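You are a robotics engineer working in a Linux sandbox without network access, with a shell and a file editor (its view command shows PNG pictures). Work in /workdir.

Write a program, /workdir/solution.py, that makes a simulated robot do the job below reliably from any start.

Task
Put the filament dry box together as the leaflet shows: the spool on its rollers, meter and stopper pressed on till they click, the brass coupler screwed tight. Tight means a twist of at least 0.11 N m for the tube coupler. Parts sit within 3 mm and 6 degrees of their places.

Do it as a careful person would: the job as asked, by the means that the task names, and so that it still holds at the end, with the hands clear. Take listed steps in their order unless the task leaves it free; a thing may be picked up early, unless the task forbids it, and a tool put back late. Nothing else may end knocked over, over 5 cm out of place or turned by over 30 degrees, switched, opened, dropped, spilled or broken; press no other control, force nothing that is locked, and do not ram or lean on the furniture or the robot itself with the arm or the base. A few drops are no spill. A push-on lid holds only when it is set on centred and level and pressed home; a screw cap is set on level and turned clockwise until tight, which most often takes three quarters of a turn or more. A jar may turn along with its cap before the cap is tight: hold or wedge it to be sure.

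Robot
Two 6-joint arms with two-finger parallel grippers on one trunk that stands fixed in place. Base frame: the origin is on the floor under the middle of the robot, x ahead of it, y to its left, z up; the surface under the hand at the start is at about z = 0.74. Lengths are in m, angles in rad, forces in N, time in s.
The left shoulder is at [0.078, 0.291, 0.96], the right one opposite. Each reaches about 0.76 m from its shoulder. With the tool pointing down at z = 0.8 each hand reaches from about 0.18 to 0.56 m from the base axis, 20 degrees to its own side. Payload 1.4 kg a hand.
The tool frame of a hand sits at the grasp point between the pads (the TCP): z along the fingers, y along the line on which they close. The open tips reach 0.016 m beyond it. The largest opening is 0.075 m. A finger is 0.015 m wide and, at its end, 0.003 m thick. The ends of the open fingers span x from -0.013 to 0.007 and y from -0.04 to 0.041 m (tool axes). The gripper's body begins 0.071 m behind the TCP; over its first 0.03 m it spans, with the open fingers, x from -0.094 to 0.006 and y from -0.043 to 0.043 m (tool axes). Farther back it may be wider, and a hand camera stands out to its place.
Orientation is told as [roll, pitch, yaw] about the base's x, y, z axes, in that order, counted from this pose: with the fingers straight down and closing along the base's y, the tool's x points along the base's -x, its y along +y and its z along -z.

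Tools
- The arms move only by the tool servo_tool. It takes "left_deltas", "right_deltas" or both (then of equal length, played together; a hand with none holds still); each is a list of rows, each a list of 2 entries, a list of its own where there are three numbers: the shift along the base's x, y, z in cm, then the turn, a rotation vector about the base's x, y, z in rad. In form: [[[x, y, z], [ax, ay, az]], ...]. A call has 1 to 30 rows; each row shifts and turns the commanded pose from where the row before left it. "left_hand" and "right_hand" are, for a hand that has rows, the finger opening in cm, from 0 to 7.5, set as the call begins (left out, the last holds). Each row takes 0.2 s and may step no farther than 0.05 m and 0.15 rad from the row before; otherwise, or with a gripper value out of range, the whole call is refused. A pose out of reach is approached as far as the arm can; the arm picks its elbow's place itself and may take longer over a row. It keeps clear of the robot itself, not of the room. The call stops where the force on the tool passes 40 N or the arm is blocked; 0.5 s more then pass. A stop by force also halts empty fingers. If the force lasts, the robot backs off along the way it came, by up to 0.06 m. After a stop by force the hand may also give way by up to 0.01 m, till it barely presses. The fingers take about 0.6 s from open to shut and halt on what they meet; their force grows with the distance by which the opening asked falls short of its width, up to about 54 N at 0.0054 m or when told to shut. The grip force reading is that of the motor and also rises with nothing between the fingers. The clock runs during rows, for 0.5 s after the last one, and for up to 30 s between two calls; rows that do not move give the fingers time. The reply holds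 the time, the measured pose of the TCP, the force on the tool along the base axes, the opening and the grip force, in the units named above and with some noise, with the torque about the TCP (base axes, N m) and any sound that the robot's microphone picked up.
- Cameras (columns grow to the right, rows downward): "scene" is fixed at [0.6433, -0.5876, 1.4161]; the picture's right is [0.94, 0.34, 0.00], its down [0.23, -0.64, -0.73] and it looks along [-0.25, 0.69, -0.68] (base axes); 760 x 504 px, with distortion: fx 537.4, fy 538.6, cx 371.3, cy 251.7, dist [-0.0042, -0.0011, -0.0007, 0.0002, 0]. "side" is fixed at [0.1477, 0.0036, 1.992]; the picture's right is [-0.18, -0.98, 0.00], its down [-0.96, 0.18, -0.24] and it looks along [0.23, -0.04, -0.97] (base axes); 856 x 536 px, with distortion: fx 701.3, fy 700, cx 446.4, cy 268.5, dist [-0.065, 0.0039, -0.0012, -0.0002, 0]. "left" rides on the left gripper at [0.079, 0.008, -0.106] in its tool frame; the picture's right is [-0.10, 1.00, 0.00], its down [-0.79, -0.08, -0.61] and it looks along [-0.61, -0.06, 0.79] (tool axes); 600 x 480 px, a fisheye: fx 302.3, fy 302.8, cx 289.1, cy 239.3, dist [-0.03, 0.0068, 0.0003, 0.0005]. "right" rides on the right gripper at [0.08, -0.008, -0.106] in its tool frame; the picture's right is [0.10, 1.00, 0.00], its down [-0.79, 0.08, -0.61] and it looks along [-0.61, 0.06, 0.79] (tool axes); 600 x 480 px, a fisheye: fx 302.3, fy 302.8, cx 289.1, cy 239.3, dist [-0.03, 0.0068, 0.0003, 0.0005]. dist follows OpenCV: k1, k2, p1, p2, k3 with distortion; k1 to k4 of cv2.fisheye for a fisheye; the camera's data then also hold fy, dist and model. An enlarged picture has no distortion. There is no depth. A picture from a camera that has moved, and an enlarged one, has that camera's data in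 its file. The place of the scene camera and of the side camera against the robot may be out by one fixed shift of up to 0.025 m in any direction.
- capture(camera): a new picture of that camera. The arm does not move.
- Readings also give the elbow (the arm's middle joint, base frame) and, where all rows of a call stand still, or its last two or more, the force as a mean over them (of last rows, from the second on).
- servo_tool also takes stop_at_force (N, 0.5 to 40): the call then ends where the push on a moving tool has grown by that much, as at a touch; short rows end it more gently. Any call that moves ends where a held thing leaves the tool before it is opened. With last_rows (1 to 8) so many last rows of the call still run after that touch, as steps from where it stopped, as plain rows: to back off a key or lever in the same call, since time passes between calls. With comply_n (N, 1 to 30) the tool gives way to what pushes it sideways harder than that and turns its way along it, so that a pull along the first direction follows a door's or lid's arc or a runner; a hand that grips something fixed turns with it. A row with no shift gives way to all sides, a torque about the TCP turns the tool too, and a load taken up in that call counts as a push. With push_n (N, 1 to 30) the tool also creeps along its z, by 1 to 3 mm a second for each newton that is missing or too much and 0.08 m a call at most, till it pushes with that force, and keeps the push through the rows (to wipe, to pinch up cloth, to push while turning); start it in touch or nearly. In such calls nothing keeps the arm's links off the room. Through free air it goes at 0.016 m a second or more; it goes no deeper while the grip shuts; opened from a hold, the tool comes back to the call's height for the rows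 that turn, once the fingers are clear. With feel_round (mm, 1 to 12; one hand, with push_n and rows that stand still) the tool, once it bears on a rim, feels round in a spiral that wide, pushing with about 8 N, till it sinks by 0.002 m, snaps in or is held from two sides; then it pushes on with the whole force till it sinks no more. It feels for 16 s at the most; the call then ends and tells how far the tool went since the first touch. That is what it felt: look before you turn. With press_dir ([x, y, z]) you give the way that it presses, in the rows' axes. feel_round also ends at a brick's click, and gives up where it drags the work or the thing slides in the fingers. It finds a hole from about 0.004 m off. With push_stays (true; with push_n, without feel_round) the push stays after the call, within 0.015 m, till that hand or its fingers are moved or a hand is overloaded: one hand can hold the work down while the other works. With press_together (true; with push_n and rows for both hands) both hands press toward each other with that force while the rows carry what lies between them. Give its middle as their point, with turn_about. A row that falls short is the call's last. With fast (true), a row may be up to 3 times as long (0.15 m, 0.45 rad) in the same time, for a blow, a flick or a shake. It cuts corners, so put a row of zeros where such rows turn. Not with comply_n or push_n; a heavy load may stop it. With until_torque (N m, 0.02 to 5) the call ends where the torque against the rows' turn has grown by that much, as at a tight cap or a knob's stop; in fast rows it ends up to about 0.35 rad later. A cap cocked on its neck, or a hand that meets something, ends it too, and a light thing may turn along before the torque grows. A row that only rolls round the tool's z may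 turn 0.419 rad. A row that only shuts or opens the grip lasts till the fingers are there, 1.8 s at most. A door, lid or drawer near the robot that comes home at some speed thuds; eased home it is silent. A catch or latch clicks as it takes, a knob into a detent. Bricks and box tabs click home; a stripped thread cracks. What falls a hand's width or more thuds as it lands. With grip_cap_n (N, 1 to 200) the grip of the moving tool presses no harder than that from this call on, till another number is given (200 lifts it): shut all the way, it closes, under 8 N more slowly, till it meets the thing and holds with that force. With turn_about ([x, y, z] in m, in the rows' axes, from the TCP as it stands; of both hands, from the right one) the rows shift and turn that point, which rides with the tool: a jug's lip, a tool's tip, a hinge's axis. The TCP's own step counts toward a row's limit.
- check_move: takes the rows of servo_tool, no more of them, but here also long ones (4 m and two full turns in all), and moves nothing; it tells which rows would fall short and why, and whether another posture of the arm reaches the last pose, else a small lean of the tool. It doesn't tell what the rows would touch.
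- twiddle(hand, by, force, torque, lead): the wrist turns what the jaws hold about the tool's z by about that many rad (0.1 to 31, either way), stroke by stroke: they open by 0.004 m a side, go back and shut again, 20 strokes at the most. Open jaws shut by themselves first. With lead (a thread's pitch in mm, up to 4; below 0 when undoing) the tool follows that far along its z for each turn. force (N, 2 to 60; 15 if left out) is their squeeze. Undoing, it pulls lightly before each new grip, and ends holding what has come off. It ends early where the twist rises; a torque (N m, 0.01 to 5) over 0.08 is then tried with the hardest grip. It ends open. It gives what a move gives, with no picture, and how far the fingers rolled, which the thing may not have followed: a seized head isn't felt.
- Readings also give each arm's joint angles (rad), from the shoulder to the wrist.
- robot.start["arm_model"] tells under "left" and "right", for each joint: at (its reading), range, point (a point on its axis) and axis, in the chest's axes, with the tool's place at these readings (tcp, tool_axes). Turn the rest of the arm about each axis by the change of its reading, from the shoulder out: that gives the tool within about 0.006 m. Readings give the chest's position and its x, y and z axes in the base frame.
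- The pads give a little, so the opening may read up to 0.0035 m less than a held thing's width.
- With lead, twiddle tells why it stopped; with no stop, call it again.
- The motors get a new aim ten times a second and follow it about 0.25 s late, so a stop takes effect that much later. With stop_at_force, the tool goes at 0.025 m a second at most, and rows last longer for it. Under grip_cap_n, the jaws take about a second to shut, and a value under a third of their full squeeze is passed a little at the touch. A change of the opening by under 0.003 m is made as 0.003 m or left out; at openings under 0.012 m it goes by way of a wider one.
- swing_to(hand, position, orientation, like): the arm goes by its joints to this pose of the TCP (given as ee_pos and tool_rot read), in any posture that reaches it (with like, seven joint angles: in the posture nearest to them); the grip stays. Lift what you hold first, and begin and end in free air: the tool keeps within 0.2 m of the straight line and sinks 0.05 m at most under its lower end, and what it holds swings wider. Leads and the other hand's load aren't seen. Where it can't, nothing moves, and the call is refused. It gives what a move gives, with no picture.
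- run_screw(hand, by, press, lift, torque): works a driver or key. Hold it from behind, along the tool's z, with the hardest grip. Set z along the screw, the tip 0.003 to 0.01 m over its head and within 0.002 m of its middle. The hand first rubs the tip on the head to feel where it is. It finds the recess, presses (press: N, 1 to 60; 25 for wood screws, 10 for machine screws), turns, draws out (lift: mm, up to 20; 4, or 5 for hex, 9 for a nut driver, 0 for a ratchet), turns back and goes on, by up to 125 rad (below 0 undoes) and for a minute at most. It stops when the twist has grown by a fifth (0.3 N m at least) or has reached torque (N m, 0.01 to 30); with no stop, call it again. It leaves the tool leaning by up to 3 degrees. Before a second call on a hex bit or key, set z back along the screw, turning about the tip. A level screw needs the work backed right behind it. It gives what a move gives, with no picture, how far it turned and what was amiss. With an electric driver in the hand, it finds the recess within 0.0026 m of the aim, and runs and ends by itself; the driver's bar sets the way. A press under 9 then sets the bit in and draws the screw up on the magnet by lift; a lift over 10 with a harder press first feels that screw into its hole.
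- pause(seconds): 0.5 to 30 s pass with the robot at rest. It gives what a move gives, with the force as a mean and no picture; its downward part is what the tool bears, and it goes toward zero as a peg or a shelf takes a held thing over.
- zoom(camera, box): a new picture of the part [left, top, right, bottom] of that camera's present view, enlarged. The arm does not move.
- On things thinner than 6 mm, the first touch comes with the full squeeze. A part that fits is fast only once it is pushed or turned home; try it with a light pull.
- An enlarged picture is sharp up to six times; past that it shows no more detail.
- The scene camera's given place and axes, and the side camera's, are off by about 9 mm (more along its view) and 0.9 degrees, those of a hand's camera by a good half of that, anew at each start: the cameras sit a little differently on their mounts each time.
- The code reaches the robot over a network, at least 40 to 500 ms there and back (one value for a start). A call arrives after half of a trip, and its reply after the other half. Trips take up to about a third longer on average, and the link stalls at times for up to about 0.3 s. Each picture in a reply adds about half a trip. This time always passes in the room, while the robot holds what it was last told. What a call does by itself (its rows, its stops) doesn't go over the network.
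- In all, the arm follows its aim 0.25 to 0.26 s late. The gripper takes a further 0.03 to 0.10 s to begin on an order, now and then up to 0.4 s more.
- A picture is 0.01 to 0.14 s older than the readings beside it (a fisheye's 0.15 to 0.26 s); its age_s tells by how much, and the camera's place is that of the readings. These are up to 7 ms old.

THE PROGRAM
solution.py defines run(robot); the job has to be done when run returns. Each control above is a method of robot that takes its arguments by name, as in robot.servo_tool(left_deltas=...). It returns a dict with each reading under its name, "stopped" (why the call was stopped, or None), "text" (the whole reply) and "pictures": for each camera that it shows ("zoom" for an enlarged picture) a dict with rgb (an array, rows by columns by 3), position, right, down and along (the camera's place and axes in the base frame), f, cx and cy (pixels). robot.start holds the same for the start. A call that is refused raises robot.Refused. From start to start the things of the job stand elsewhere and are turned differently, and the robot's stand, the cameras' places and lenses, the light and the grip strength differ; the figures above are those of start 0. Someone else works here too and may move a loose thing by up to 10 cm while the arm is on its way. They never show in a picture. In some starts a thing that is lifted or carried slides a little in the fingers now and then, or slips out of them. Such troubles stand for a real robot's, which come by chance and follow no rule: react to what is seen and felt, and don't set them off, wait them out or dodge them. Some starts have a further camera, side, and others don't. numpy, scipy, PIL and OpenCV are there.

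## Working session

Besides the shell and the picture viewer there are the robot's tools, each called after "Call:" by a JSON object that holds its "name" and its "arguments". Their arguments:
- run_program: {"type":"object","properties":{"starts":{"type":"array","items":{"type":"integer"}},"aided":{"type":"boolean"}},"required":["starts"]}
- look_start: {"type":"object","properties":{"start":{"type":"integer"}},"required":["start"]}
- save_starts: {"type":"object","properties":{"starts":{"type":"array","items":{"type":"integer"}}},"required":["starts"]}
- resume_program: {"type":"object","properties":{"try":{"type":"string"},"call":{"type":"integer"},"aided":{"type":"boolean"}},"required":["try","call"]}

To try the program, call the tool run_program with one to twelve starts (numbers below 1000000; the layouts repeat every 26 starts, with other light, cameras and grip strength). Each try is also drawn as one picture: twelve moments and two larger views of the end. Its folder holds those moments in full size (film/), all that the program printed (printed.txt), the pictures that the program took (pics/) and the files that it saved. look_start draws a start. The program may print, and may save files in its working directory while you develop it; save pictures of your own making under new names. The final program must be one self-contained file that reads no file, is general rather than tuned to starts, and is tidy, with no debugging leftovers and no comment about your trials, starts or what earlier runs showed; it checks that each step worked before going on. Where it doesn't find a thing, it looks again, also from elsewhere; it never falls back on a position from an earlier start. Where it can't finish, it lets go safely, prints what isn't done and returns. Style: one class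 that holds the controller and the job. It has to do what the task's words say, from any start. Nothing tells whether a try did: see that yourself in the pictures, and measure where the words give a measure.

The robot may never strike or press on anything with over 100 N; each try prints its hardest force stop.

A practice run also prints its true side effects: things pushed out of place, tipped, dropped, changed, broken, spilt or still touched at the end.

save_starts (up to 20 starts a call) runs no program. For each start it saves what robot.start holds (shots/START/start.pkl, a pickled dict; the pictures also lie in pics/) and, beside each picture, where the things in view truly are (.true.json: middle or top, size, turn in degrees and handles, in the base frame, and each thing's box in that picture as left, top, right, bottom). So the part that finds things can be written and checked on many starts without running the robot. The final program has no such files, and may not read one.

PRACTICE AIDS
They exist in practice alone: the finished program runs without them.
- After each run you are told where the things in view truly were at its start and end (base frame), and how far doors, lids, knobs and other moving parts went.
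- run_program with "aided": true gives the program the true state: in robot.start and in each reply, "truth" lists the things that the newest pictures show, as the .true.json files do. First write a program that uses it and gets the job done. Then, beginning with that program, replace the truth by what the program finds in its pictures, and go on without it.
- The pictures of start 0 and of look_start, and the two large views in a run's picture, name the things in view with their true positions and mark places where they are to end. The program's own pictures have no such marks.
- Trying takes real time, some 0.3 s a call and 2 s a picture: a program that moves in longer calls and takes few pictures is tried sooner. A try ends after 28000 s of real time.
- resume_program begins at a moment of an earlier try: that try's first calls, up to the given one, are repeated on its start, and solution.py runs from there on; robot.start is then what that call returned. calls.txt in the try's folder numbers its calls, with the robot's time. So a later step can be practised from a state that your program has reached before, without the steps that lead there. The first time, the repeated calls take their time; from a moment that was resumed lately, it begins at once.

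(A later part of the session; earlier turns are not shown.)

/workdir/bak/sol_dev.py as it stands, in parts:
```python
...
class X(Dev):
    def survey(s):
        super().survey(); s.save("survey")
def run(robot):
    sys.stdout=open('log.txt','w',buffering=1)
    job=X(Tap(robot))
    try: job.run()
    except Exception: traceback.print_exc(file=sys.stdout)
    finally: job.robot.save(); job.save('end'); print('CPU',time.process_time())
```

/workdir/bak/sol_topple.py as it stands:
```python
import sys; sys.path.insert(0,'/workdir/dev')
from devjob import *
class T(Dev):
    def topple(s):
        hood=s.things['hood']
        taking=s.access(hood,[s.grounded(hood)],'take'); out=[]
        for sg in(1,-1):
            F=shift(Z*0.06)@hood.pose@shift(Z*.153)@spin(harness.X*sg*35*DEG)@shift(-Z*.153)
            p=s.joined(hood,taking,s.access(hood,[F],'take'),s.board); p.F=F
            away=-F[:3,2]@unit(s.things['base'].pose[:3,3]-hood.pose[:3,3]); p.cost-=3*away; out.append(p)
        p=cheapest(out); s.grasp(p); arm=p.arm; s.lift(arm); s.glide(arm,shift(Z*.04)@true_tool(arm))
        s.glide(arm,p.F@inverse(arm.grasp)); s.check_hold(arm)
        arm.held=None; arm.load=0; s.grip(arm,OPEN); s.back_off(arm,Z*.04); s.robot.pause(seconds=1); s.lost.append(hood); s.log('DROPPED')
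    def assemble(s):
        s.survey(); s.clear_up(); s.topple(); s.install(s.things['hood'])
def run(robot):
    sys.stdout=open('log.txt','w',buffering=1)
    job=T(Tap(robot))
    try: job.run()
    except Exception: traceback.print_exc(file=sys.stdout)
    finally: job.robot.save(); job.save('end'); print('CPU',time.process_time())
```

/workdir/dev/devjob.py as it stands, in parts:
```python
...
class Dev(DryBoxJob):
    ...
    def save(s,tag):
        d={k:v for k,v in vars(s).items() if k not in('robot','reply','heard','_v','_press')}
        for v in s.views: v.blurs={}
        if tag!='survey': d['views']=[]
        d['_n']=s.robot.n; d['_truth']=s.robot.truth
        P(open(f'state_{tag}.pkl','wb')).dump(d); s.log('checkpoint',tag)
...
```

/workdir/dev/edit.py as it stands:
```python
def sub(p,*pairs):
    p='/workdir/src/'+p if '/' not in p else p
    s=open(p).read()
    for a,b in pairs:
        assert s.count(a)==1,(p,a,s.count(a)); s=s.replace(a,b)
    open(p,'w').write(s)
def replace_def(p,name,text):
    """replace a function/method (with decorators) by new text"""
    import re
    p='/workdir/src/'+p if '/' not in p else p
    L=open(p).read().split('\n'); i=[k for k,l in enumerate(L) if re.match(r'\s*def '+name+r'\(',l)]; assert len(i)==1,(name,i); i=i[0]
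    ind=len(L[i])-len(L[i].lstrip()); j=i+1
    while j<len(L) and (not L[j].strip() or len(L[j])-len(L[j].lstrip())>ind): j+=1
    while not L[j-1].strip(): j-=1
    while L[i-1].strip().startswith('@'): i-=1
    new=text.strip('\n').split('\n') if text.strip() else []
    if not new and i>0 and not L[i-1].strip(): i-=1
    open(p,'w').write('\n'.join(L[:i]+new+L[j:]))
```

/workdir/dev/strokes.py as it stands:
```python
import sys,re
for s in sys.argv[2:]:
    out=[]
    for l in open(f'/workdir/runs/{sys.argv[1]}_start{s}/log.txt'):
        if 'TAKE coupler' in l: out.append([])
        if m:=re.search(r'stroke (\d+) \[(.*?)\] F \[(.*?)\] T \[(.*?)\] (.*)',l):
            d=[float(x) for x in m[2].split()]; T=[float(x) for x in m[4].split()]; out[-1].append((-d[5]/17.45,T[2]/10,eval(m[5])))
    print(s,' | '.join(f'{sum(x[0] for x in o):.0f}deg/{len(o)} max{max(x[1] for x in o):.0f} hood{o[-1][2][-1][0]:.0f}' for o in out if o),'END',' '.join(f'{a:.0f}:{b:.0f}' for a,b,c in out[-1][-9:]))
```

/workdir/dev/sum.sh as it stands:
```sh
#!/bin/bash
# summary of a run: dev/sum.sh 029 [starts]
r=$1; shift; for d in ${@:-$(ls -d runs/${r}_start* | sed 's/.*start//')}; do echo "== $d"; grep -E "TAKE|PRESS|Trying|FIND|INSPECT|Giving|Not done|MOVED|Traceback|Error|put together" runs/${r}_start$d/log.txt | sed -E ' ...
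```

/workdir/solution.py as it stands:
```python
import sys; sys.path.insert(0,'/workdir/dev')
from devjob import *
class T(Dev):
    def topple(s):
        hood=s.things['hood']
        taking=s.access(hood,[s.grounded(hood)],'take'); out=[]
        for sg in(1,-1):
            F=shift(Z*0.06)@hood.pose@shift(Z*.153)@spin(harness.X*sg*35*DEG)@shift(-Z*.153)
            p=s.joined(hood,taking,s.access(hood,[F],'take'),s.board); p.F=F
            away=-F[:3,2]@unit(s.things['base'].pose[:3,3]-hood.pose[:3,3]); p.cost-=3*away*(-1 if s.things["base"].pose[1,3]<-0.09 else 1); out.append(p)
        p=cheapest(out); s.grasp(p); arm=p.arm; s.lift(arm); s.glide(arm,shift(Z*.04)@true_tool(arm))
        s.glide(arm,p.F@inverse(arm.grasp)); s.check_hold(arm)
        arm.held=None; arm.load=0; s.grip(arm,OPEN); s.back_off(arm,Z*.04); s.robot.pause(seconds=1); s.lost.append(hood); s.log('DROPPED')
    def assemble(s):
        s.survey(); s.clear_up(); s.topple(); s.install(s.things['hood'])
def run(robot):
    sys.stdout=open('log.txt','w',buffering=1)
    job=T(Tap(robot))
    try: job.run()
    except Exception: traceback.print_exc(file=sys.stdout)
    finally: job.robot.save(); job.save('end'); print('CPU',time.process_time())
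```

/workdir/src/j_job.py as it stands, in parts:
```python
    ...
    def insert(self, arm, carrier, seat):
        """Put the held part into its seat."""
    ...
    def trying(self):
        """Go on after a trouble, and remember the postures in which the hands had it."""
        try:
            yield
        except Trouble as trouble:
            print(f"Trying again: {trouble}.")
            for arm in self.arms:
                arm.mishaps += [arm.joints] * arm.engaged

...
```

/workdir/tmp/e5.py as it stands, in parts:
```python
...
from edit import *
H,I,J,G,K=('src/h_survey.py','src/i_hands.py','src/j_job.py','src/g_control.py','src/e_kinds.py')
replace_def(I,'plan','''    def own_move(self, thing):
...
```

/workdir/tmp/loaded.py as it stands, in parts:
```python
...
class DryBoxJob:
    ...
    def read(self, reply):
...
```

```bash
cd /workdir && python3 - <<'E'
import sys; sys.path.insert(0,'dev')
from edit import sub
sub('src/j_job.py',('''        """Go on after a trouble, and remember the postures in which the hands had it."""
        try:
            yield
        except Trouble as trouble:''','''        """Go on after a trouble or a reckoning that has no result, and remember the postures in which the hands had it."""
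        try:
            yield
        except (Trouble, ValueError) as trouble:'''))
t=open('bak/sol_dev.py').read()
t=t.replace('''        super().survey(); s.save("survey")''','''        super().survey(); s.save("survey")
    @contextlib.contextmanager
    def trying(s):
        with super().trying():
            try: yield
            except ValueError: traceback.print_exc(file=sys.stdout); raise''').replace("print('CPU',time.process_time())","print('CPU',time.process_time(),'RSS',__import__('resource').getrusage(0).ru_maxrss//1024)")
open('bak/sol_dev.py','w').write(t)
E
cp bak/sol_dev.py solution.py; cp -r src bak/src_037
```

```text
(no output)
```

Call:
{"name": "run_program", "arguments": {"starts": [66,37,59,81,73,54,43,50], "aided": true}}

```text
start 66: the program ran to its end; ended at 1628 s after 763 calls; force stops 0; side effects: none; picture: runs/037_start66/film.png
truly, at the start (base frame, m): roller base middle [0.418, 0.008, 0.76], turned -175.0 degrees; spool roller middle [0.307, -0.29, 0.753], turned 6.0 degrees; desiccant cartridge middle [0.273, 0.072, 0.775], turned -26.0 degrees; spool roller middle [0.228, -0.264, 0.755], turned 159.0 degrees; desiccant cartridge middle [0.403, 0.106, 0.775], turned -29.0 degrees; sample spool middle [0.441, -0.197, 0.809], turned -89.0 degrees; clear hood middle [0.392, 0.231, 0.829], turned 10.0 degrees; humidity meter middle [0.199, 0.22, 0.753], turned -8.0 degrees; outlet stopper middle [0.218, 0.02, 0.754], turned 31.0 degrees; tube coupler middle [0.271, 0.125, 0.755], turned 80.0 degrees; dry box kit board middle [0.357, 0.001, 0.743], turned -89.0 degrees; roller rest middle [0.286, -0.194, 0.752], turned -89.0 degrees; spool cradle middle [0.441, -0.197, 0.753], turned -89.0 degrees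; folded blue t-shirt middle [0.355, 0.445, 0.771], turned -89.0 degrees; folded blue t-shirt middle [0.365, 0.45, 0.75], turned -91.0 degrees; dry box leaflet middle [0.677, 0.069, 0.873], turned -85.0 degrees
truly, at the end (base frame, m): roller base middle [0.419, 0.002, 0.76], turned -178.0 degrees; spool roller middle [0.455, 0.004, 0.768], turned -178.0 degrees; desiccant cartridge middle [0.342, -0.002, 0.783], turned 2.0 degrees; spool roller middle [0.382, 0.0, 0.768], turned -178.0 degrees; desiccant cartridge middle [0.496, 0.004, 0.783], turned 2.0 degrees; sample spool middle [0.419, 0.001, 0.825], turned 2.0 degrees; clear hood middle [0.418, 0.002, 0.837], turned 2.0 degrees; humidity meter middle [0.356, 0.0, 0.905], turned 2.0 degrees; outlet stopper middle [0.465, -0.019, 0.905], turned -62.0 degrees; tube coupler middle [0.494, 0.02, 0.906], turned 101.0 degrees; folded blue t-shirt middle [0.355, 0.445, 0.771], turned -89.0 degrees; blue t-shirt middle [0.388, -0.499, 0.777], its own corners (two of the hem, then the upper outer ends) [[0.364, -0.528, 0.745], [0.375, -0.469, 0.745], [0.358, -0.41, 0.745], [0.434, -0.545, 0.745]], the middle of its top edge [0.402, -0.472, 0.804], 19% lying open; folded blue t-shirt middle [0.365, 0.45, 0.75], turned -91.0 degrees; shirt basket middle [0.38, -0.49, 0.77], turned -90.0 degrees; roller rest middle [0.286, -0.195, 0.752], turned -89.0 degrees; spool cradle middle [0.441, -0.199, 0.753], turned -89.0 degrees

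start 37: the program ran to its end; ended at 1523 s after 914 calls; force stops 0; side effects: none; picture: runs/037_start37/film.png
truly, at the start (base frame, m): roller base middle [0.536, 0.006, 0.76], turned -85.0 degrees; spool roller middle [0.469, -0.174, 0.756], turned -164.0 degrees; desiccant cartridge middle [0.335, -0.005, 0.775], turned 146.0 degrees; spool roller middle [0.551, -0.318, 0.75], turned -119.0 degrees; desiccant cartridge middle [0.284, 0.133, 0.751], turned 44.0 degrees; sample spool middle [0.537, -0.19, 0.809], turned -91.0 degrees; clear hood middle [0.492, 0.217, 0.829], turned -1.0 degrees; humidity meter middle [0.301, -0.083, 0.752], turned 133.0 degrees; outlet stopper middle [0.296, -0.181, 0.748], turned -84.0 degrees; tube coupler middle [0.377, 0.293, 0.755], turned -80.0 degrees; blue t-shirt middle [0.488, -0.499, 0.777], its own corners (two of the hem, then the upper outer ends) [[0.464, -0.528, 0.745], [0.475, -0.469, 0.745], [0.458, -0.41, 0.745], [0.534, -0.545, 0.745]], the middle of its top edge [0.502, -0.472, 0.804], 19% lying open; shirt basket middle [0.48, -0.49, 0.77], turned -90.0 degrees; dry box kit board middle [0.462, 0.012, 0.743], turned -91.0 degrees; roller rest middle [0.381, -0.181, 0.752], turned -91.0 degrees; folded blue t-shirt middle [0.455, 0.445, 0.771], turned -89.0 degrees; folded blue t-shirt middle [0.465, 0.449, 0.75], turned -91.0 degrees
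truly, at the end (base frame, m): roller base middle [0.537, 0.003, 0.76], turned -86.0 degrees; spool roller middle [0.538, -0.034, 0.768], turned -86.0 degrees; desiccant cartridge middle [0.531, 0.081, 0.783], turned -86.0 degrees; spool roller middle [0.535, 0.039, 0.768], turned -86.0 degrees; desiccant cartridge middle [0.542, -0.075, 0.783], turned 94.0 degrees; sample spool middle [0.537, 0.003, 0.825], turned -86.0 degrees; clear hood middle [0.537, 0.003, 0.837], turned 93.0 degrees; humidity meter middle [0.54, -0.059, 0.905], turned 93.0 degrees; outlet stopper middle [0.556, 0.05, 0.905], turned -18.0 degrees; tube coupler middle [0.517, 0.078, 0.906], turned 12.0 degrees; folded blue t-shirt middle [0.455, 0.445, 0.771], turned -89.0 degrees; folded blue t-shirt middle [0.465, 0.449, 0.75], turned -91.0 degrees; blue t-shirt middle [0.488, -0.499, 0.777], its own corners (two of the hem, then the upper outer ends) [[0.464, -0.528, 0.745], [0.475, -0.469, 0.745], [0.458, -0.41, 0.745], [0.534, -0.545, 0.745]], the middle of its top edge [0.502, -0.472, 0.804], 19% lying open; shirt basket middle [0.48, -0.49, 0.77], turned -90.0 degrees; roller rest middle [0.381, -0.181, 0.752], turned -91.0 degrees

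start 59: the program ran to its end; ended at 1484 s after 823 calls; force stops 0; side effects: none; picture: runs/037_start59/film.png
truly, at the start (base frame, m): roller base middle [0.485, 0.049, 0.76], turned -88.0 degrees; spool roller middle [0.453, -0.257, 0.754], turned -7.0 degrees; desiccant cartridge middle [0.335, 0.003, 0.775], turned 109.0 degrees; spool roller middle [0.344, -0.143, 0.758], turned -99.0 degrees; desiccant cartridge middle [0.388, -0.059, 0.775], turned -153.0 degrees; sample spool middle [0.544, -0.285, 0.794], turned 176.0 degrees; clear hood middle [0.499, 0.232, 0.829], turned 178.0 degrees; humidity meter middle [0.352, 0.25, 0.754], turned 110.0 degrees; outlet stopper middle [0.564, -0.068, 0.754], turned -88.0 degrees; tube coupler middle [0.574, 0.093, 0.755], turned -131.0 degrees; roller rest middle [0.387, -0.15, 0.752], turned -88.0 degrees; dry box kit board middle [0.455, 0.048, 0.743], turned -88.0 degrees; spool cradle middle [0.543, -0.149, 0.753], turned -88.0 degrees; shirt basket middle [0.479, -0.444, 0.77], turned -90.0 degrees; blue t-shirt middle [0.487, -0.454, 0.776], its own corners (two of the hem, then the upper outer ends) [[0.463, -0.482, 0.745], [0.474, -0.423, 0.745], [0.459, -0.364, 0.745], [0.533, -0.5, 0.745]], the middle of its top edge [0.502, -0.427, 0.803], 19% lying open
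truly, at the end (base frame, m): roller base middle [0.484, 0.049, 0.76], turned -87.0 degrees; spool roller middle [0.487, 0.013, 0.768], turned 93.0 degrees; desiccant cartridge middle [0.489, -0.028, 0.783], turned 93.0 degrees; spool roller middle [0.483, 0.086, 0.768], turned -87.0 degrees; desiccant cartridge middle [0.48, 0.127, 0.783], turned -87.0 degrees; sample spool middle [0.483, 0.049, 0.825], turned 93.0 degrees; clear hood middle [0.484, 0.05, 0.837], turned 92.0 degrees; humidity meter middle [0.487, -0.012, 0.905], turned 92.0 degrees; outlet stopper middle [0.504, 0.096, 0.905], turned -135.0 degrees; tube coupler middle [0.465, 0.125, 0.906], turned 127.0 degrees; folded blue t-shirt middle [0.455, 0.495, 0.771], turned -89.0 degrees; folded blue t-shirt middle [0.465, 0.499, 0.75], turned -91.0 degrees; blue t-shirt middle [0.488, -0.455, 0.776], its own corners (two of the hem, then the upper outer ends) [[0.463, -0.483, 0.745], [0.475, -0.424, 0.745], [0.46, -0.364, 0.745], [0.533, -0.5, 0.745]], the middle of its top edge [0.502, -0.428, 0.803], 19% lying open; shirt basket middle [0.48, -0.445, 0.77], turned -91.0 degrees

start 81: the program ran to its end; ended at 1491 s after 796 calls; force stops 0; side effects: none; picture: runs/037_start81/film.png
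truly, at the start (base frame, m): roller base middle [0.506, 0.067, 0.76], turned 177.0 degrees; spool roller middle [0.375, -0.303, 0.753], turned -50.0 degrees; desiccant cartridge middle [0.43, -0.1, 0.775], turned 130.0 degrees; spool roller middle [0.352, -0.219, 0.758], turned 92.0 degrees; desiccant cartridge middle [0.363, 0.095, 0.775], turned -130.0 degrees; sample spool middle [0.441, -0.322, 0.791], turned 136.0 degrees; clear hood middle [0.474, 0.208, 0.829], turned -1.0 degrees; humidity meter middle [0.552, -0.052, 0.754], turned -154.0 degrees; outlet stopper middle [0.309, 0.048, 0.754], turned -5.0 degrees; tube coupler middle [0.397, 0.3, 0.752], turned 12.0 degrees; blue t-shirt middle [0.487, -0.502, 0.777], its own corners (two of the hem, then the upper outer ends) [[0.464, -0.53, 0.745], [0.474, -0.471, 0.745], [0.458, -0.412, 0.745], [0.534, -0.547, 0.745]], the middle of its top edge [0.501, -0.475, 0.804], 19% lying open; shirt basket middle [0.479, -0.492, 0.77], turned -90.0 degrees; folded blue t-shirt middle [0.455, 0.445, 0.771], turned -89.0 degrees; roller rest middle [0.369, -0.191, 0.752], turned -91.0 degrees; dry box kit board middle [0.447, 0.003, 0.743], turned -91.0 degrees; folded blue t-shirt middle [0.465, 0.449, 0.75], turned -91.0 degrees
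truly, at the end (base frame, m): roller base middle [0.503, 0.064, 0.76], turned 177.0 degrees; spool roller middle [0.539, 0.061, 0.768], turned -3.0 degrees; desiccant cartridge middle [0.581, 0.059, 0.783], turned 177.0 degrees; spool roller middle [0.467, 0.067, 0.768], turned 177.0 degrees; desiccant cartridge middle [0.425, 0.068, 0.783], turned 178.0 degrees; sample spool middle [0.503, 0.063, 0.825], turned 177.0 degrees; clear hood middle [0.502, 0.063, 0.837], turned 177.0 degrees; humidity meter middle [0.564, 0.06, 0.905], turned 178.0 degrees; outlet stopper middle [0.457, 0.088, 0.905], turned 132.0 degrees; tube coupler middle [0.425, 0.051, 0.906], turned -28.0 degrees; folded blue t-shirt middle [0.455, 0.445, 0.771], turned -89.0 degrees; folded blue t-shirt middle [0.465, 0.449, 0.75], turned -91.0 degrees; blue t-shirt middle [0.487, -0.502, 0.777], its own corners (two of the hem, then the upper outer ends) [[0.464, -0.531, 0.745], [0.474, -0.472, 0.745], [0.458, -0.412, 0.745], [0.534, -0.547, 0.745]], the middle of its top edge [0.501, -0.475, 0.804], 19% lying open; shirt basket middle [0.479, -0.493, 0.77], turned -90.0 degrees; roller rest middle [0.368, -0.191, 0.752], turned -91.0 degrees

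start 73: the program ran to its end; ended at 1248 s after 675 calls; force stops 0; side effects: none; picture: runs/037_start73/film.png
truly, at the start (base frame, m): roller base middle [0.44, -0.1, 0.76], turned -90.0 degrees; spool roller middle [0.399, -0.392, 0.753], turned -137.0 degrees; desiccant cartridge middle [0.556, -0.291, 0.775], turned 9.0 degrees; spool roller middle [0.341, -0.395, 0.754], turned -15.0 degrees; desiccant cartridge middle [0.527, -0.128, 0.775], turned 83.0 degrees; sample spool middle [0.49, -0.3, 0.809], turned -90.0 degrees; clear hood middle [0.435, 0.105, 0.829], turned 0.0 degrees; humidity meter middle [0.271, -0.029, 0.754], turned 150.0 degrees; outlet stopper middle [0.246, 0.089, 0.748], turned -123.0 degrees; tube coupler middle [0.457, 0.034, 0.755], turned -18.0 degrees; roller rest middle [0.334, -0.295, 0.752], turned -90.0 degrees; dry box kit board middle [0.41, -0.1, 0.743], turned -90.0 degrees; spool cradle middle [0.49, -0.3, 0.753], turned -90.0 degrees; dry box leaflet middle [0.705, -0.175, 0.873], turned -89.0 degrees; folded blue t-shirt middle [0.405, 0.345, 0.771], turned -89.0 degrees; folded blue t-shirt middle [0.415, 0.349, 0.75], turned -91.0 degrees
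truly, at the end (base frame, m): roller base middle [0.439, -0.101, 0.76], turned -91.0 degrees; spool roller middle [0.439, -0.137, 0.768], turned -91.0 degrees; desiccant cartridge middle [0.441, -0.023, 0.783], turned 89.0 degrees; spool roller middle [0.439, -0.064, 0.768], turned -91.0 degrees; desiccant cartridge middle [0.439, -0.179, 0.783], turned 89.0 degrees; sample spool middle [0.438, -0.101, 0.825], turned 89.0 degrees; clear hood middle [0.439, -0.101, 0.837], turned -92.0 degrees; humidity meter middle [0.441, -0.039, 0.905], turned -92.0 degrees; outlet stopper middle [0.416, -0.146, 0.905], turned -160.0 degrees; tube coupler middle [0.453, -0.177, 0.906], turned 97.0 degrees; blue t-shirt middle [0.438, -0.599, 0.777], its own corners (two of the hem, then the upper outer ends) [[0.414, -0.628, 0.745], [0.425, -0.569, 0.745], [0.408, -0.51, 0.745], [0.484, -0.645, 0.745]], the middle of its top edge [0.452, -0.572, 0.804], 19% lying open; shirt basket middle [0.43, -0.59, 0.77], turned -90.0 degrees; folded blue t-shirt middle [0.405, 0.345, 0.771], turned -89.0 degrees; folded blue t-shirt middle [0.415, 0.349, 0.75], turned -91.0 degrees; roller rest middle [0.334, -0.295, 0.752], turned -90.0 degrees; spool cradle middle [0.49, -0.3, 0.753], turned -90.0 degrees

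start 54: the program ran to its end; ended at 1393 s after 743 calls; force stops 0; side effects: none; picture: runs/037_start54/film.png
truly, at the start (base frame, m): roller base middle [0.49, 0.0, 0.76], turned -90.0 degrees; spool roller middle [0.435, -0.288, 0.754], turned -63.0 degrees; desiccant cartridge middle [0.605, -0.006, 0.775], turned 165.0 degrees; spool roller middle [0.385, -0.176, 0.759], turned -172.0 degrees; desiccant cartridge middle [0.293, -0.129, 0.773], turned -120.0 degrees; sample spool middle [0.54, -0.2, 0.809], turned -90.0 degrees; clear hood middle [0.375, 0.259, 0.828], turned 4.0 degrees; humidity meter middle [0.327, 0.027, 0.754], turned 113.0 degrees; outlet stopper middle [0.54, 0.278, 0.754], turned 123.0 degrees; tube coupler middle [0.32, 0.088, 0.755], turned 81.0 degrees; blue t-shirt middle [0.488, -0.499, 0.777], its own corners (two of the hem, then the upper outer ends) [[0.464, -0.528, 0.745], [0.475, -0.469, 0.745], [0.458, -0.41, 0.745], [0.534, -0.545, 0.745]], the middle of its top edge [0.502, -0.472, 0.804], 19% lying open; shirt basket middle [0.48, -0.49, 0.77], turned -90.0 degrees; dry box kit board middle [0.46, 0.0, 0.743], turned -90.0 degrees; roller rest middle [0.384, -0.195, 0.752], turned -90.0 degrees; folded blue t-shirt middle [0.455, 0.445, 0.771], turned -89.0 degrees; folded blue t-shirt middle [0.465, 0.45, 0.75], turned -91.0 degrees
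truly, at the end (base frame, m): roller base middle [0.491, -0.003, 0.76], turned -92.0 degrees; spool roller middle [0.49, -0.039, 0.768], turned -92.0 degrees; desiccant cartridge middle [0.487, -0.081, 0.783], turned 88.0 degrees; spool roller middle [0.493, 0.033, 0.768], turned 88.0 degrees; desiccant cartridge middle [0.493, 0.074, 0.783], turned -92.0 degrees; sample spool middle [0.491, -0.003, 0.825], turned 88.0 degrees; clear hood middle [0.491, -0.003, 0.837], turned 87.0 degrees; humidity meter middle [0.488, -0.065, 0.905], turned 87.0 degrees; outlet stopper middle [0.515, 0.041, 0.905], turned 50.0 degrees; tube coupler middle [0.478, 0.073, 0.906], turned 73.0 degrees; folded blue t-shirt middle [0.455, 0.445, 0.771], turned -89.0 degrees; blue t-shirt middle [0.488, -0.499, 0.777], its own corners (two of the hem, then the upper outer ends) [[0.464, -0.528, 0.745], [0.475, -0.469, 0.745], [0.458, -0.41, 0.745], [0.534, -0.545, 0.745]], the middle of its top edge [0.502, -0.472, 0.804], 19% lying open; shirt basket middle [0.48, -0.49, 0.77], turned -90.0 degrees; folded blue t-shirt middle [0.465, 0.45, 0.75], turned -91.0 degrees; roller rest middle [0.382, -0.188, 0.752], turned -89.0 degrees

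start 43: the program ran to its end; ended at 1523 s after 688 calls; force stops 0; side effects: none; picture: runs/037_start43/film.png
truly, at the start (base frame, m): roller base middle [0.446, -0.18, 0.76], turned -88.0 degrees; spool roller middle [0.422, -0.343, 0.756], turned 164.0 degrees; desiccant cartridge middle [0.25, -0.247, 0.772], turned -54.0 degrees; spool roller middle [0.376, -0.48, 0.753], turned 15.0 degrees; desiccant cartridge middle [0.538, -0.094, 0.775], turned -155.0 degrees; sample spool middle [0.504, -0.378, 0.809], turned -88.0 degrees; clear hood middle [0.433, 0.025, 0.829], turned 2.0 degrees; humidity meter middle [0.254, 0.059, 0.753], turned -87.0 degrees; outlet stopper middle [0.273, -0.125, 0.754], turned -75.0 degrees; tube coupler middle [0.505, -0.044, 0.755], turned 76.0 degrees; roller rest middle [0.347, -0.378, 0.752], turned -88.0 degrees; dry box kit board middle [0.416, -0.181, 0.743], turned -88.0 degrees; spool cradle middle [0.504, -0.378, 0.753], turned -88.0 degrees; folded blue t-shirt middle [0.405, 0.295, 0.771], turned -89.0 degrees; folded blue t-shirt middle [0.415, 0.299, 0.75], turned -91.0 degrees; blue t-shirt middle [0.438, -0.649, 0.777], its own corners (two of the hem, then the upper outer ends) [[0.414, -0.678, 0.745], [0.425, -0.619, 0.745], [0.408, -0.56, 0.745], [0.484, -0.695, 0.745]], the middle of its top edge [0.452, -0.622, 0.804], 19% lying open
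truly, at the end (base frame, m): roller base middle [0.451, -0.184, 0.76], turned -87.0 degrees; spool roller middle [0.453, -0.22, 0.768], turned -87.0 degrees; desiccant cartridge middle [0.448, -0.105, 0.783], turned -87.0 degrees; spool roller middle [0.45, -0.147, 0.768], turned 93.0 degrees; desiccant cartridge middle [0.455, -0.262, 0.783], turned 94.0 degrees; sample spool middle [0.45, -0.184, 0.825], turned -87.0 degrees; clear hood middle [0.452, -0.184, 0.837], turned -87.0 degrees; humidity meter middle [0.449, -0.122, 0.905], turned -87.0 degrees; outlet stopper middle [0.432, -0.231, 0.905], turned 150.0 degrees; tube coupler middle [0.471, -0.259, 0.906], turned 28.0 degrees; roller rest middle [0.347, -0.379, 0.752], turned -88.0 degrees; blue t-shirt middle [0.438, -0.649, 0.777], its own corners (two of the hem, then the upper outer ends) [[0.414, -0.678, 0.745], [0.425, -0.619, 0.745], [0.408, -0.56, 0.745], [0.484, -0.695, 0.745]], the middle of its top edge [0.452, -0.622, 0.804], 19% lying open; shirt basket middle [0.43, -0.64, 0.77], turned -90.0 degrees; folded blue t-shirt middle [0.405, 0.295, 0.771], turned -89.0 degrees; folded blue t-shirt middle [0.415, 0.299, 0.75], turned -91.0 degrees; spool cradle middle [0.504, -0.378, 0.753], turned -88.0 degrees

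start 50: the program ran to its end; ended at 1107 s after 658 calls; force stops 0; side effects: none; picture: runs/037_start50/film.png
truly, at the start (base frame, m): roller base middle [0.486, -0.096, 0.76], turned -89.0 degrees; spool roller middle [0.349, -0.378, 0.754], turned -11.0 degrees; desiccant cartridge middle [0.583, -0.194, 0.775], turned -86.0 degrees; spool roller middle [0.456, -0.325, 0.756], turned 98.0 degrees; desiccant cartridge middle [0.378, -0.149, 0.775], turned 7.0 degrees; sample spool middle [0.538, -0.295, 0.809], turned -89.0 degrees; clear hood middle [0.515, 0.112, 0.829], turned 160.0 degrees; humidity meter middle [0.594, -0.077, 0.754], turned -94.0 degrees; outlet stopper middle [0.361, 0.102, 0.754], turned -73.0 degrees; tube coupler middle [0.293, 0.119, 0.752], turned 135.0 degrees; roller rest middle [0.382, -0.292, 0.752], turned -89.0 degrees; blue t-shirt middle [0.488, -0.599, 0.777], its own corners (two of the hem, then the upper outer ends) [[0.464, -0.628, 0.745], [0.475, -0.569, 0.745], [0.458, -0.51, 0.745], [0.534, -0.645, 0.745]], the middle of its top edge [0.502, -0.572, 0.804], 19% lying open; folded blue t-shirt middle [0.455, 0.345, 0.771], turned -89.0 degrees; shirt basket middle [0.48, -0.59, 0.77], turned -90.0 degrees; dry box kit board middle [0.456, -0.096, 0.743], turned -89.0 degrees; folded blue t-shirt middle [0.465, 0.35, 0.75], turned -91.0 degrees
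truly, at the end (base frame, m): roller base middle [0.494, -0.096, 0.76], turned -91.0 degrees; spool roller middle [0.495, -0.06, 0.768], turned 89.0 degrees; desiccant cartridge middle [0.496, -0.019, 0.783], turned -91.0 degrees; spool roller middle [0.494, -0.133, 0.768], turned 89.0 degrees; desiccant cartridge middle [0.492, -0.175, 0.783], turned -91.0 degrees; sample spool middle [0.493, -0.096, 0.825], turned 89.0 degrees; clear hood middle [0.494, -0.096, 0.837], turned 88.0 degrees; humidity meter middle [0.492, -0.158, 0.905], turned 88.0 degrees; outlet stopper middle [0.517, -0.051, 0.905], turned -73.0 degrees; tube coupler middle [0.48, -0.02, 0.906], turned 14.0 degrees; folded blue t-shirt middle [0.455, 0.345, 0.771], turned -89.0 degrees; blue t-shirt middle [0.488, -0.599, 0.777], its own corners (two of the hem, then the upper outer ends) [[0.464, -0.628, 0.745], [0.475, -0.569, 0.745], [0.458, -0.51, 0.745], [0.534, -0.645, 0.745]], the middle of its top edge [0.502, -0.572, 0.804], 19% lying open; shirt basket middle [0.48, -0.59, 0.77], turned -90.0 degrees; roller rest middle [0.383, -0.292, 0.752], turned -89.0 degrees; folded blue t-shirt middle [0.465, 0.35, 0.75], turned -91.0 degrees; spool cradle middle [0.538, -0.296, 0.753], turned -89.0 degrees
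```

```bash
cd /workdir; W=1500 dev/sum.sh 037 | tr '|' '\n' | grep "==\|!!\|MOVED\|FIND\|to board\|Trace\|RSS" | tr '\n' '|' | sed 's/==/\n==/g' | cut -c1-900; echo; grep -h RSS runs/037_*/log.txt | tr '\n' ' '; echo; python3 dev/strokes.py 037 66 37 59 81 73 54 43 50 | cut -c1-330
```

```text
== 37|38 stopper R 1.21/1 to board|175 car2 L 7.06/2 to board|196 car2 L 4.26/51 to board|!! the L hand met something.|!! the L hand met something.|!! the L hand met something.|!! the L hand met something.|!! the L hand met something.|!! the L hand met something.|
== 43|128 MOVED base to [ 458. -180.  760.]|!! the hood is not where it was.|242 FIND hood [428.8   1.  745.7]|364 meter R 2.41/1 to board|
== 50|39 meter R 1.32/29 to board|
== 54|88 MOVED rolto [ 396. -170.  759.]|
== 59|38 stopper R 1.16/29 to board|58 coupler L 1.10/22 to board|241 spool R 4.91/4 to board|!! the L arm was stopped (out of reach).|
== 66|356 meter L 2.74/19 to board|
== 73|!! the R arm was stopped (out of reach).|
== 81|118 spool R 4.01/8 to board|367 hood L 3.10/1 to board|

CPU 256.056741721 RSS 220 CPU 253.375022314 RSS 217 CPU 202.541084827 RSS 207 CPU 212.279993679 RSS 214 CPU 269.89299713 RSS 215 CPU 246.075041849 RSS 218 CPU 206.988499481 RSS 219 CPU 237.363306594 RSS 218 
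66 41deg/7 max11 hood5 | 133deg/13 max14 hood5 | 133deg/13 max11 hood4 | 133deg/13 max12 hood4 | 131deg/15 max15 hood4 | 133deg/13 max13 hood3 | 130deg/13 max11 hood3 | 133deg/13 max13 hood3 | 121deg/16 max43 hood2 | 2deg/1 max39 hood2 END 2:39
37 5deg/2 max8 hood94 | 134deg/13 max14 hood94 | 137deg/13 max11 hood94 | 142deg/14 max12 hood94 | 131deg/13 max10 hood94 | 134deg/13 max11 hood94 | 142deg/14 max12 hood94 | 137deg/13 max10 hood94 | 138deg/18 max35 hood93 | 9deg/4 max45 hood93 END 3:12 2:20 2:31 2:45
59 17deg/5 max10 hood93 | 151deg/14 max10 hood93 | 156deg/16 max15 hood93 | 156deg/15 max12 hood93 | 165deg/15 max10 hood93 | 159deg/15 max10 hood93 | 153deg/15 max11 hood93 | 130deg/15 max33 hood93 | 1deg/1 max44 hood92 END 1:44
81 25deg/5 max12 hood177 | 196deg/18 max10 hood177 | 190deg/17 max10 hood177 | 201deg/18 max12 hood177 | 201deg/18 max10 hood177 | 198deg/18 max10 hood177 | 70deg/14 max35 hood177 | 3deg/2 max35 hood177 END 1:25 2:35
73 11deg/4 max10 hood-90 | 204deg/18 max10 hood-90 | 191deg/17 max12 hood-91 | 200deg/18 max12 hood-91 | 207deg/18 max8 hood-91 | 199deg/18 max9 hood-91 | 82deg/18 max36 hood-91 | 1deg/1 max42 hood-92 END 1:42
54 64deg/8 max9 hood89 | 137deg/13 max12 hood89 | 142deg/14 max11 hood89 | 145deg/14 max10 hood89 | 139deg/14 max10 hood89 | 144deg/14 max11 hood89 | 136deg/13 max13 hood89 | 144deg/14 max11 hood89 | 40deg/11 max48 hood88 | 10deg/4 max47 hood87 END 3:16 3:24 2:30 2:47
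43 36deg/6 max6 hood-85 | 193deg/17 max11 hood-86 | 190deg/17 max9 hood-87 | 190deg/17 max10 hood-86 | 190deg/17 max9 hood-87 | 193deg/17 max10 hood-87 | 140deg/19 max43 hood-87 | 12deg/5 max43 hood-87 END 2:24 3:14 2:20 2:30 2:43
50 47deg/7 max9 hood91 | 131deg/13 max10 hood90 | 131deg/13 max11 hood90 | 128deg/13 max11 hood90 | 128deg/13 max9 hood90 | 128deg/13 max13 hood89 | 130deg/13 max11 hood89 | 128deg/13 max11 hood89 | 127deg/26 max28 hood89 | 13deg/5 max39 hood88 END 2:24 3:23 2:25 3:22 2:39
```

```bash
cd /workdir && grep -n "met something" runs/037_start37/log.txt | cut -c1-220; grep -n "out of reach" runs/037_start59/log.txt runs/037_start73/log.txt | cut -c1-260; wc -l src/*; cat dev/lg.sh
```

```text
426:Trying again: the left hand met something.
445:Trying again: the left hand met something.
465:Trying again: the left hand met something.
484:Trying again: the left hand met something.
503:Trying again: the left hand met something.
544:Trying again: the left hand met something.
runs/037_start59/log.txt:446:[676 1239s]   !! ['left hand out of reach, approached as far as the arm can: row 8 (row 8: joint 4 at its end (1 is at the shoulder); short by 0.006 m and 0.0 rad)']
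runs/037_start59/log.txt:447:Trying again: the left arm was stopped (out of reach).
runs/037_start73/log.txt:402:[541 996s]   !! ['right hand out of reach, approached as far as the arm can: row 7 (row 7: joint 6 at its end (1 is at the shoulder); short by 0.007 m and 0.017 rad)']
runs/037_start73/log.txt:403:Trying again: the right arm was stopped (out of reach).
   145 src/a_geometry.py
   253 src/b_fit.py
    86 src/c_models.py
   218 src/d_arms.py
   171 src/e_kinds.py
   176 src/f_search.py
   355 src/g_control.py
   239 src/h_survey.py
   328 src/i_hands.py
   284 src/j_job.py
  2255 total
#!/bin/bash
# part of a log: dev/lg.sh 032 29 first last [width]
awk -v a=$3 -v b=$4 '{ if (match($0,/^\[[0-9]+ /)) n=substr($0,2,RLENGTH-2)+0; if (n>=a && n<=b) print }' runs/$1_start$2/log.txt | cut -c1-${5:-170} | head -${N:-70}
```

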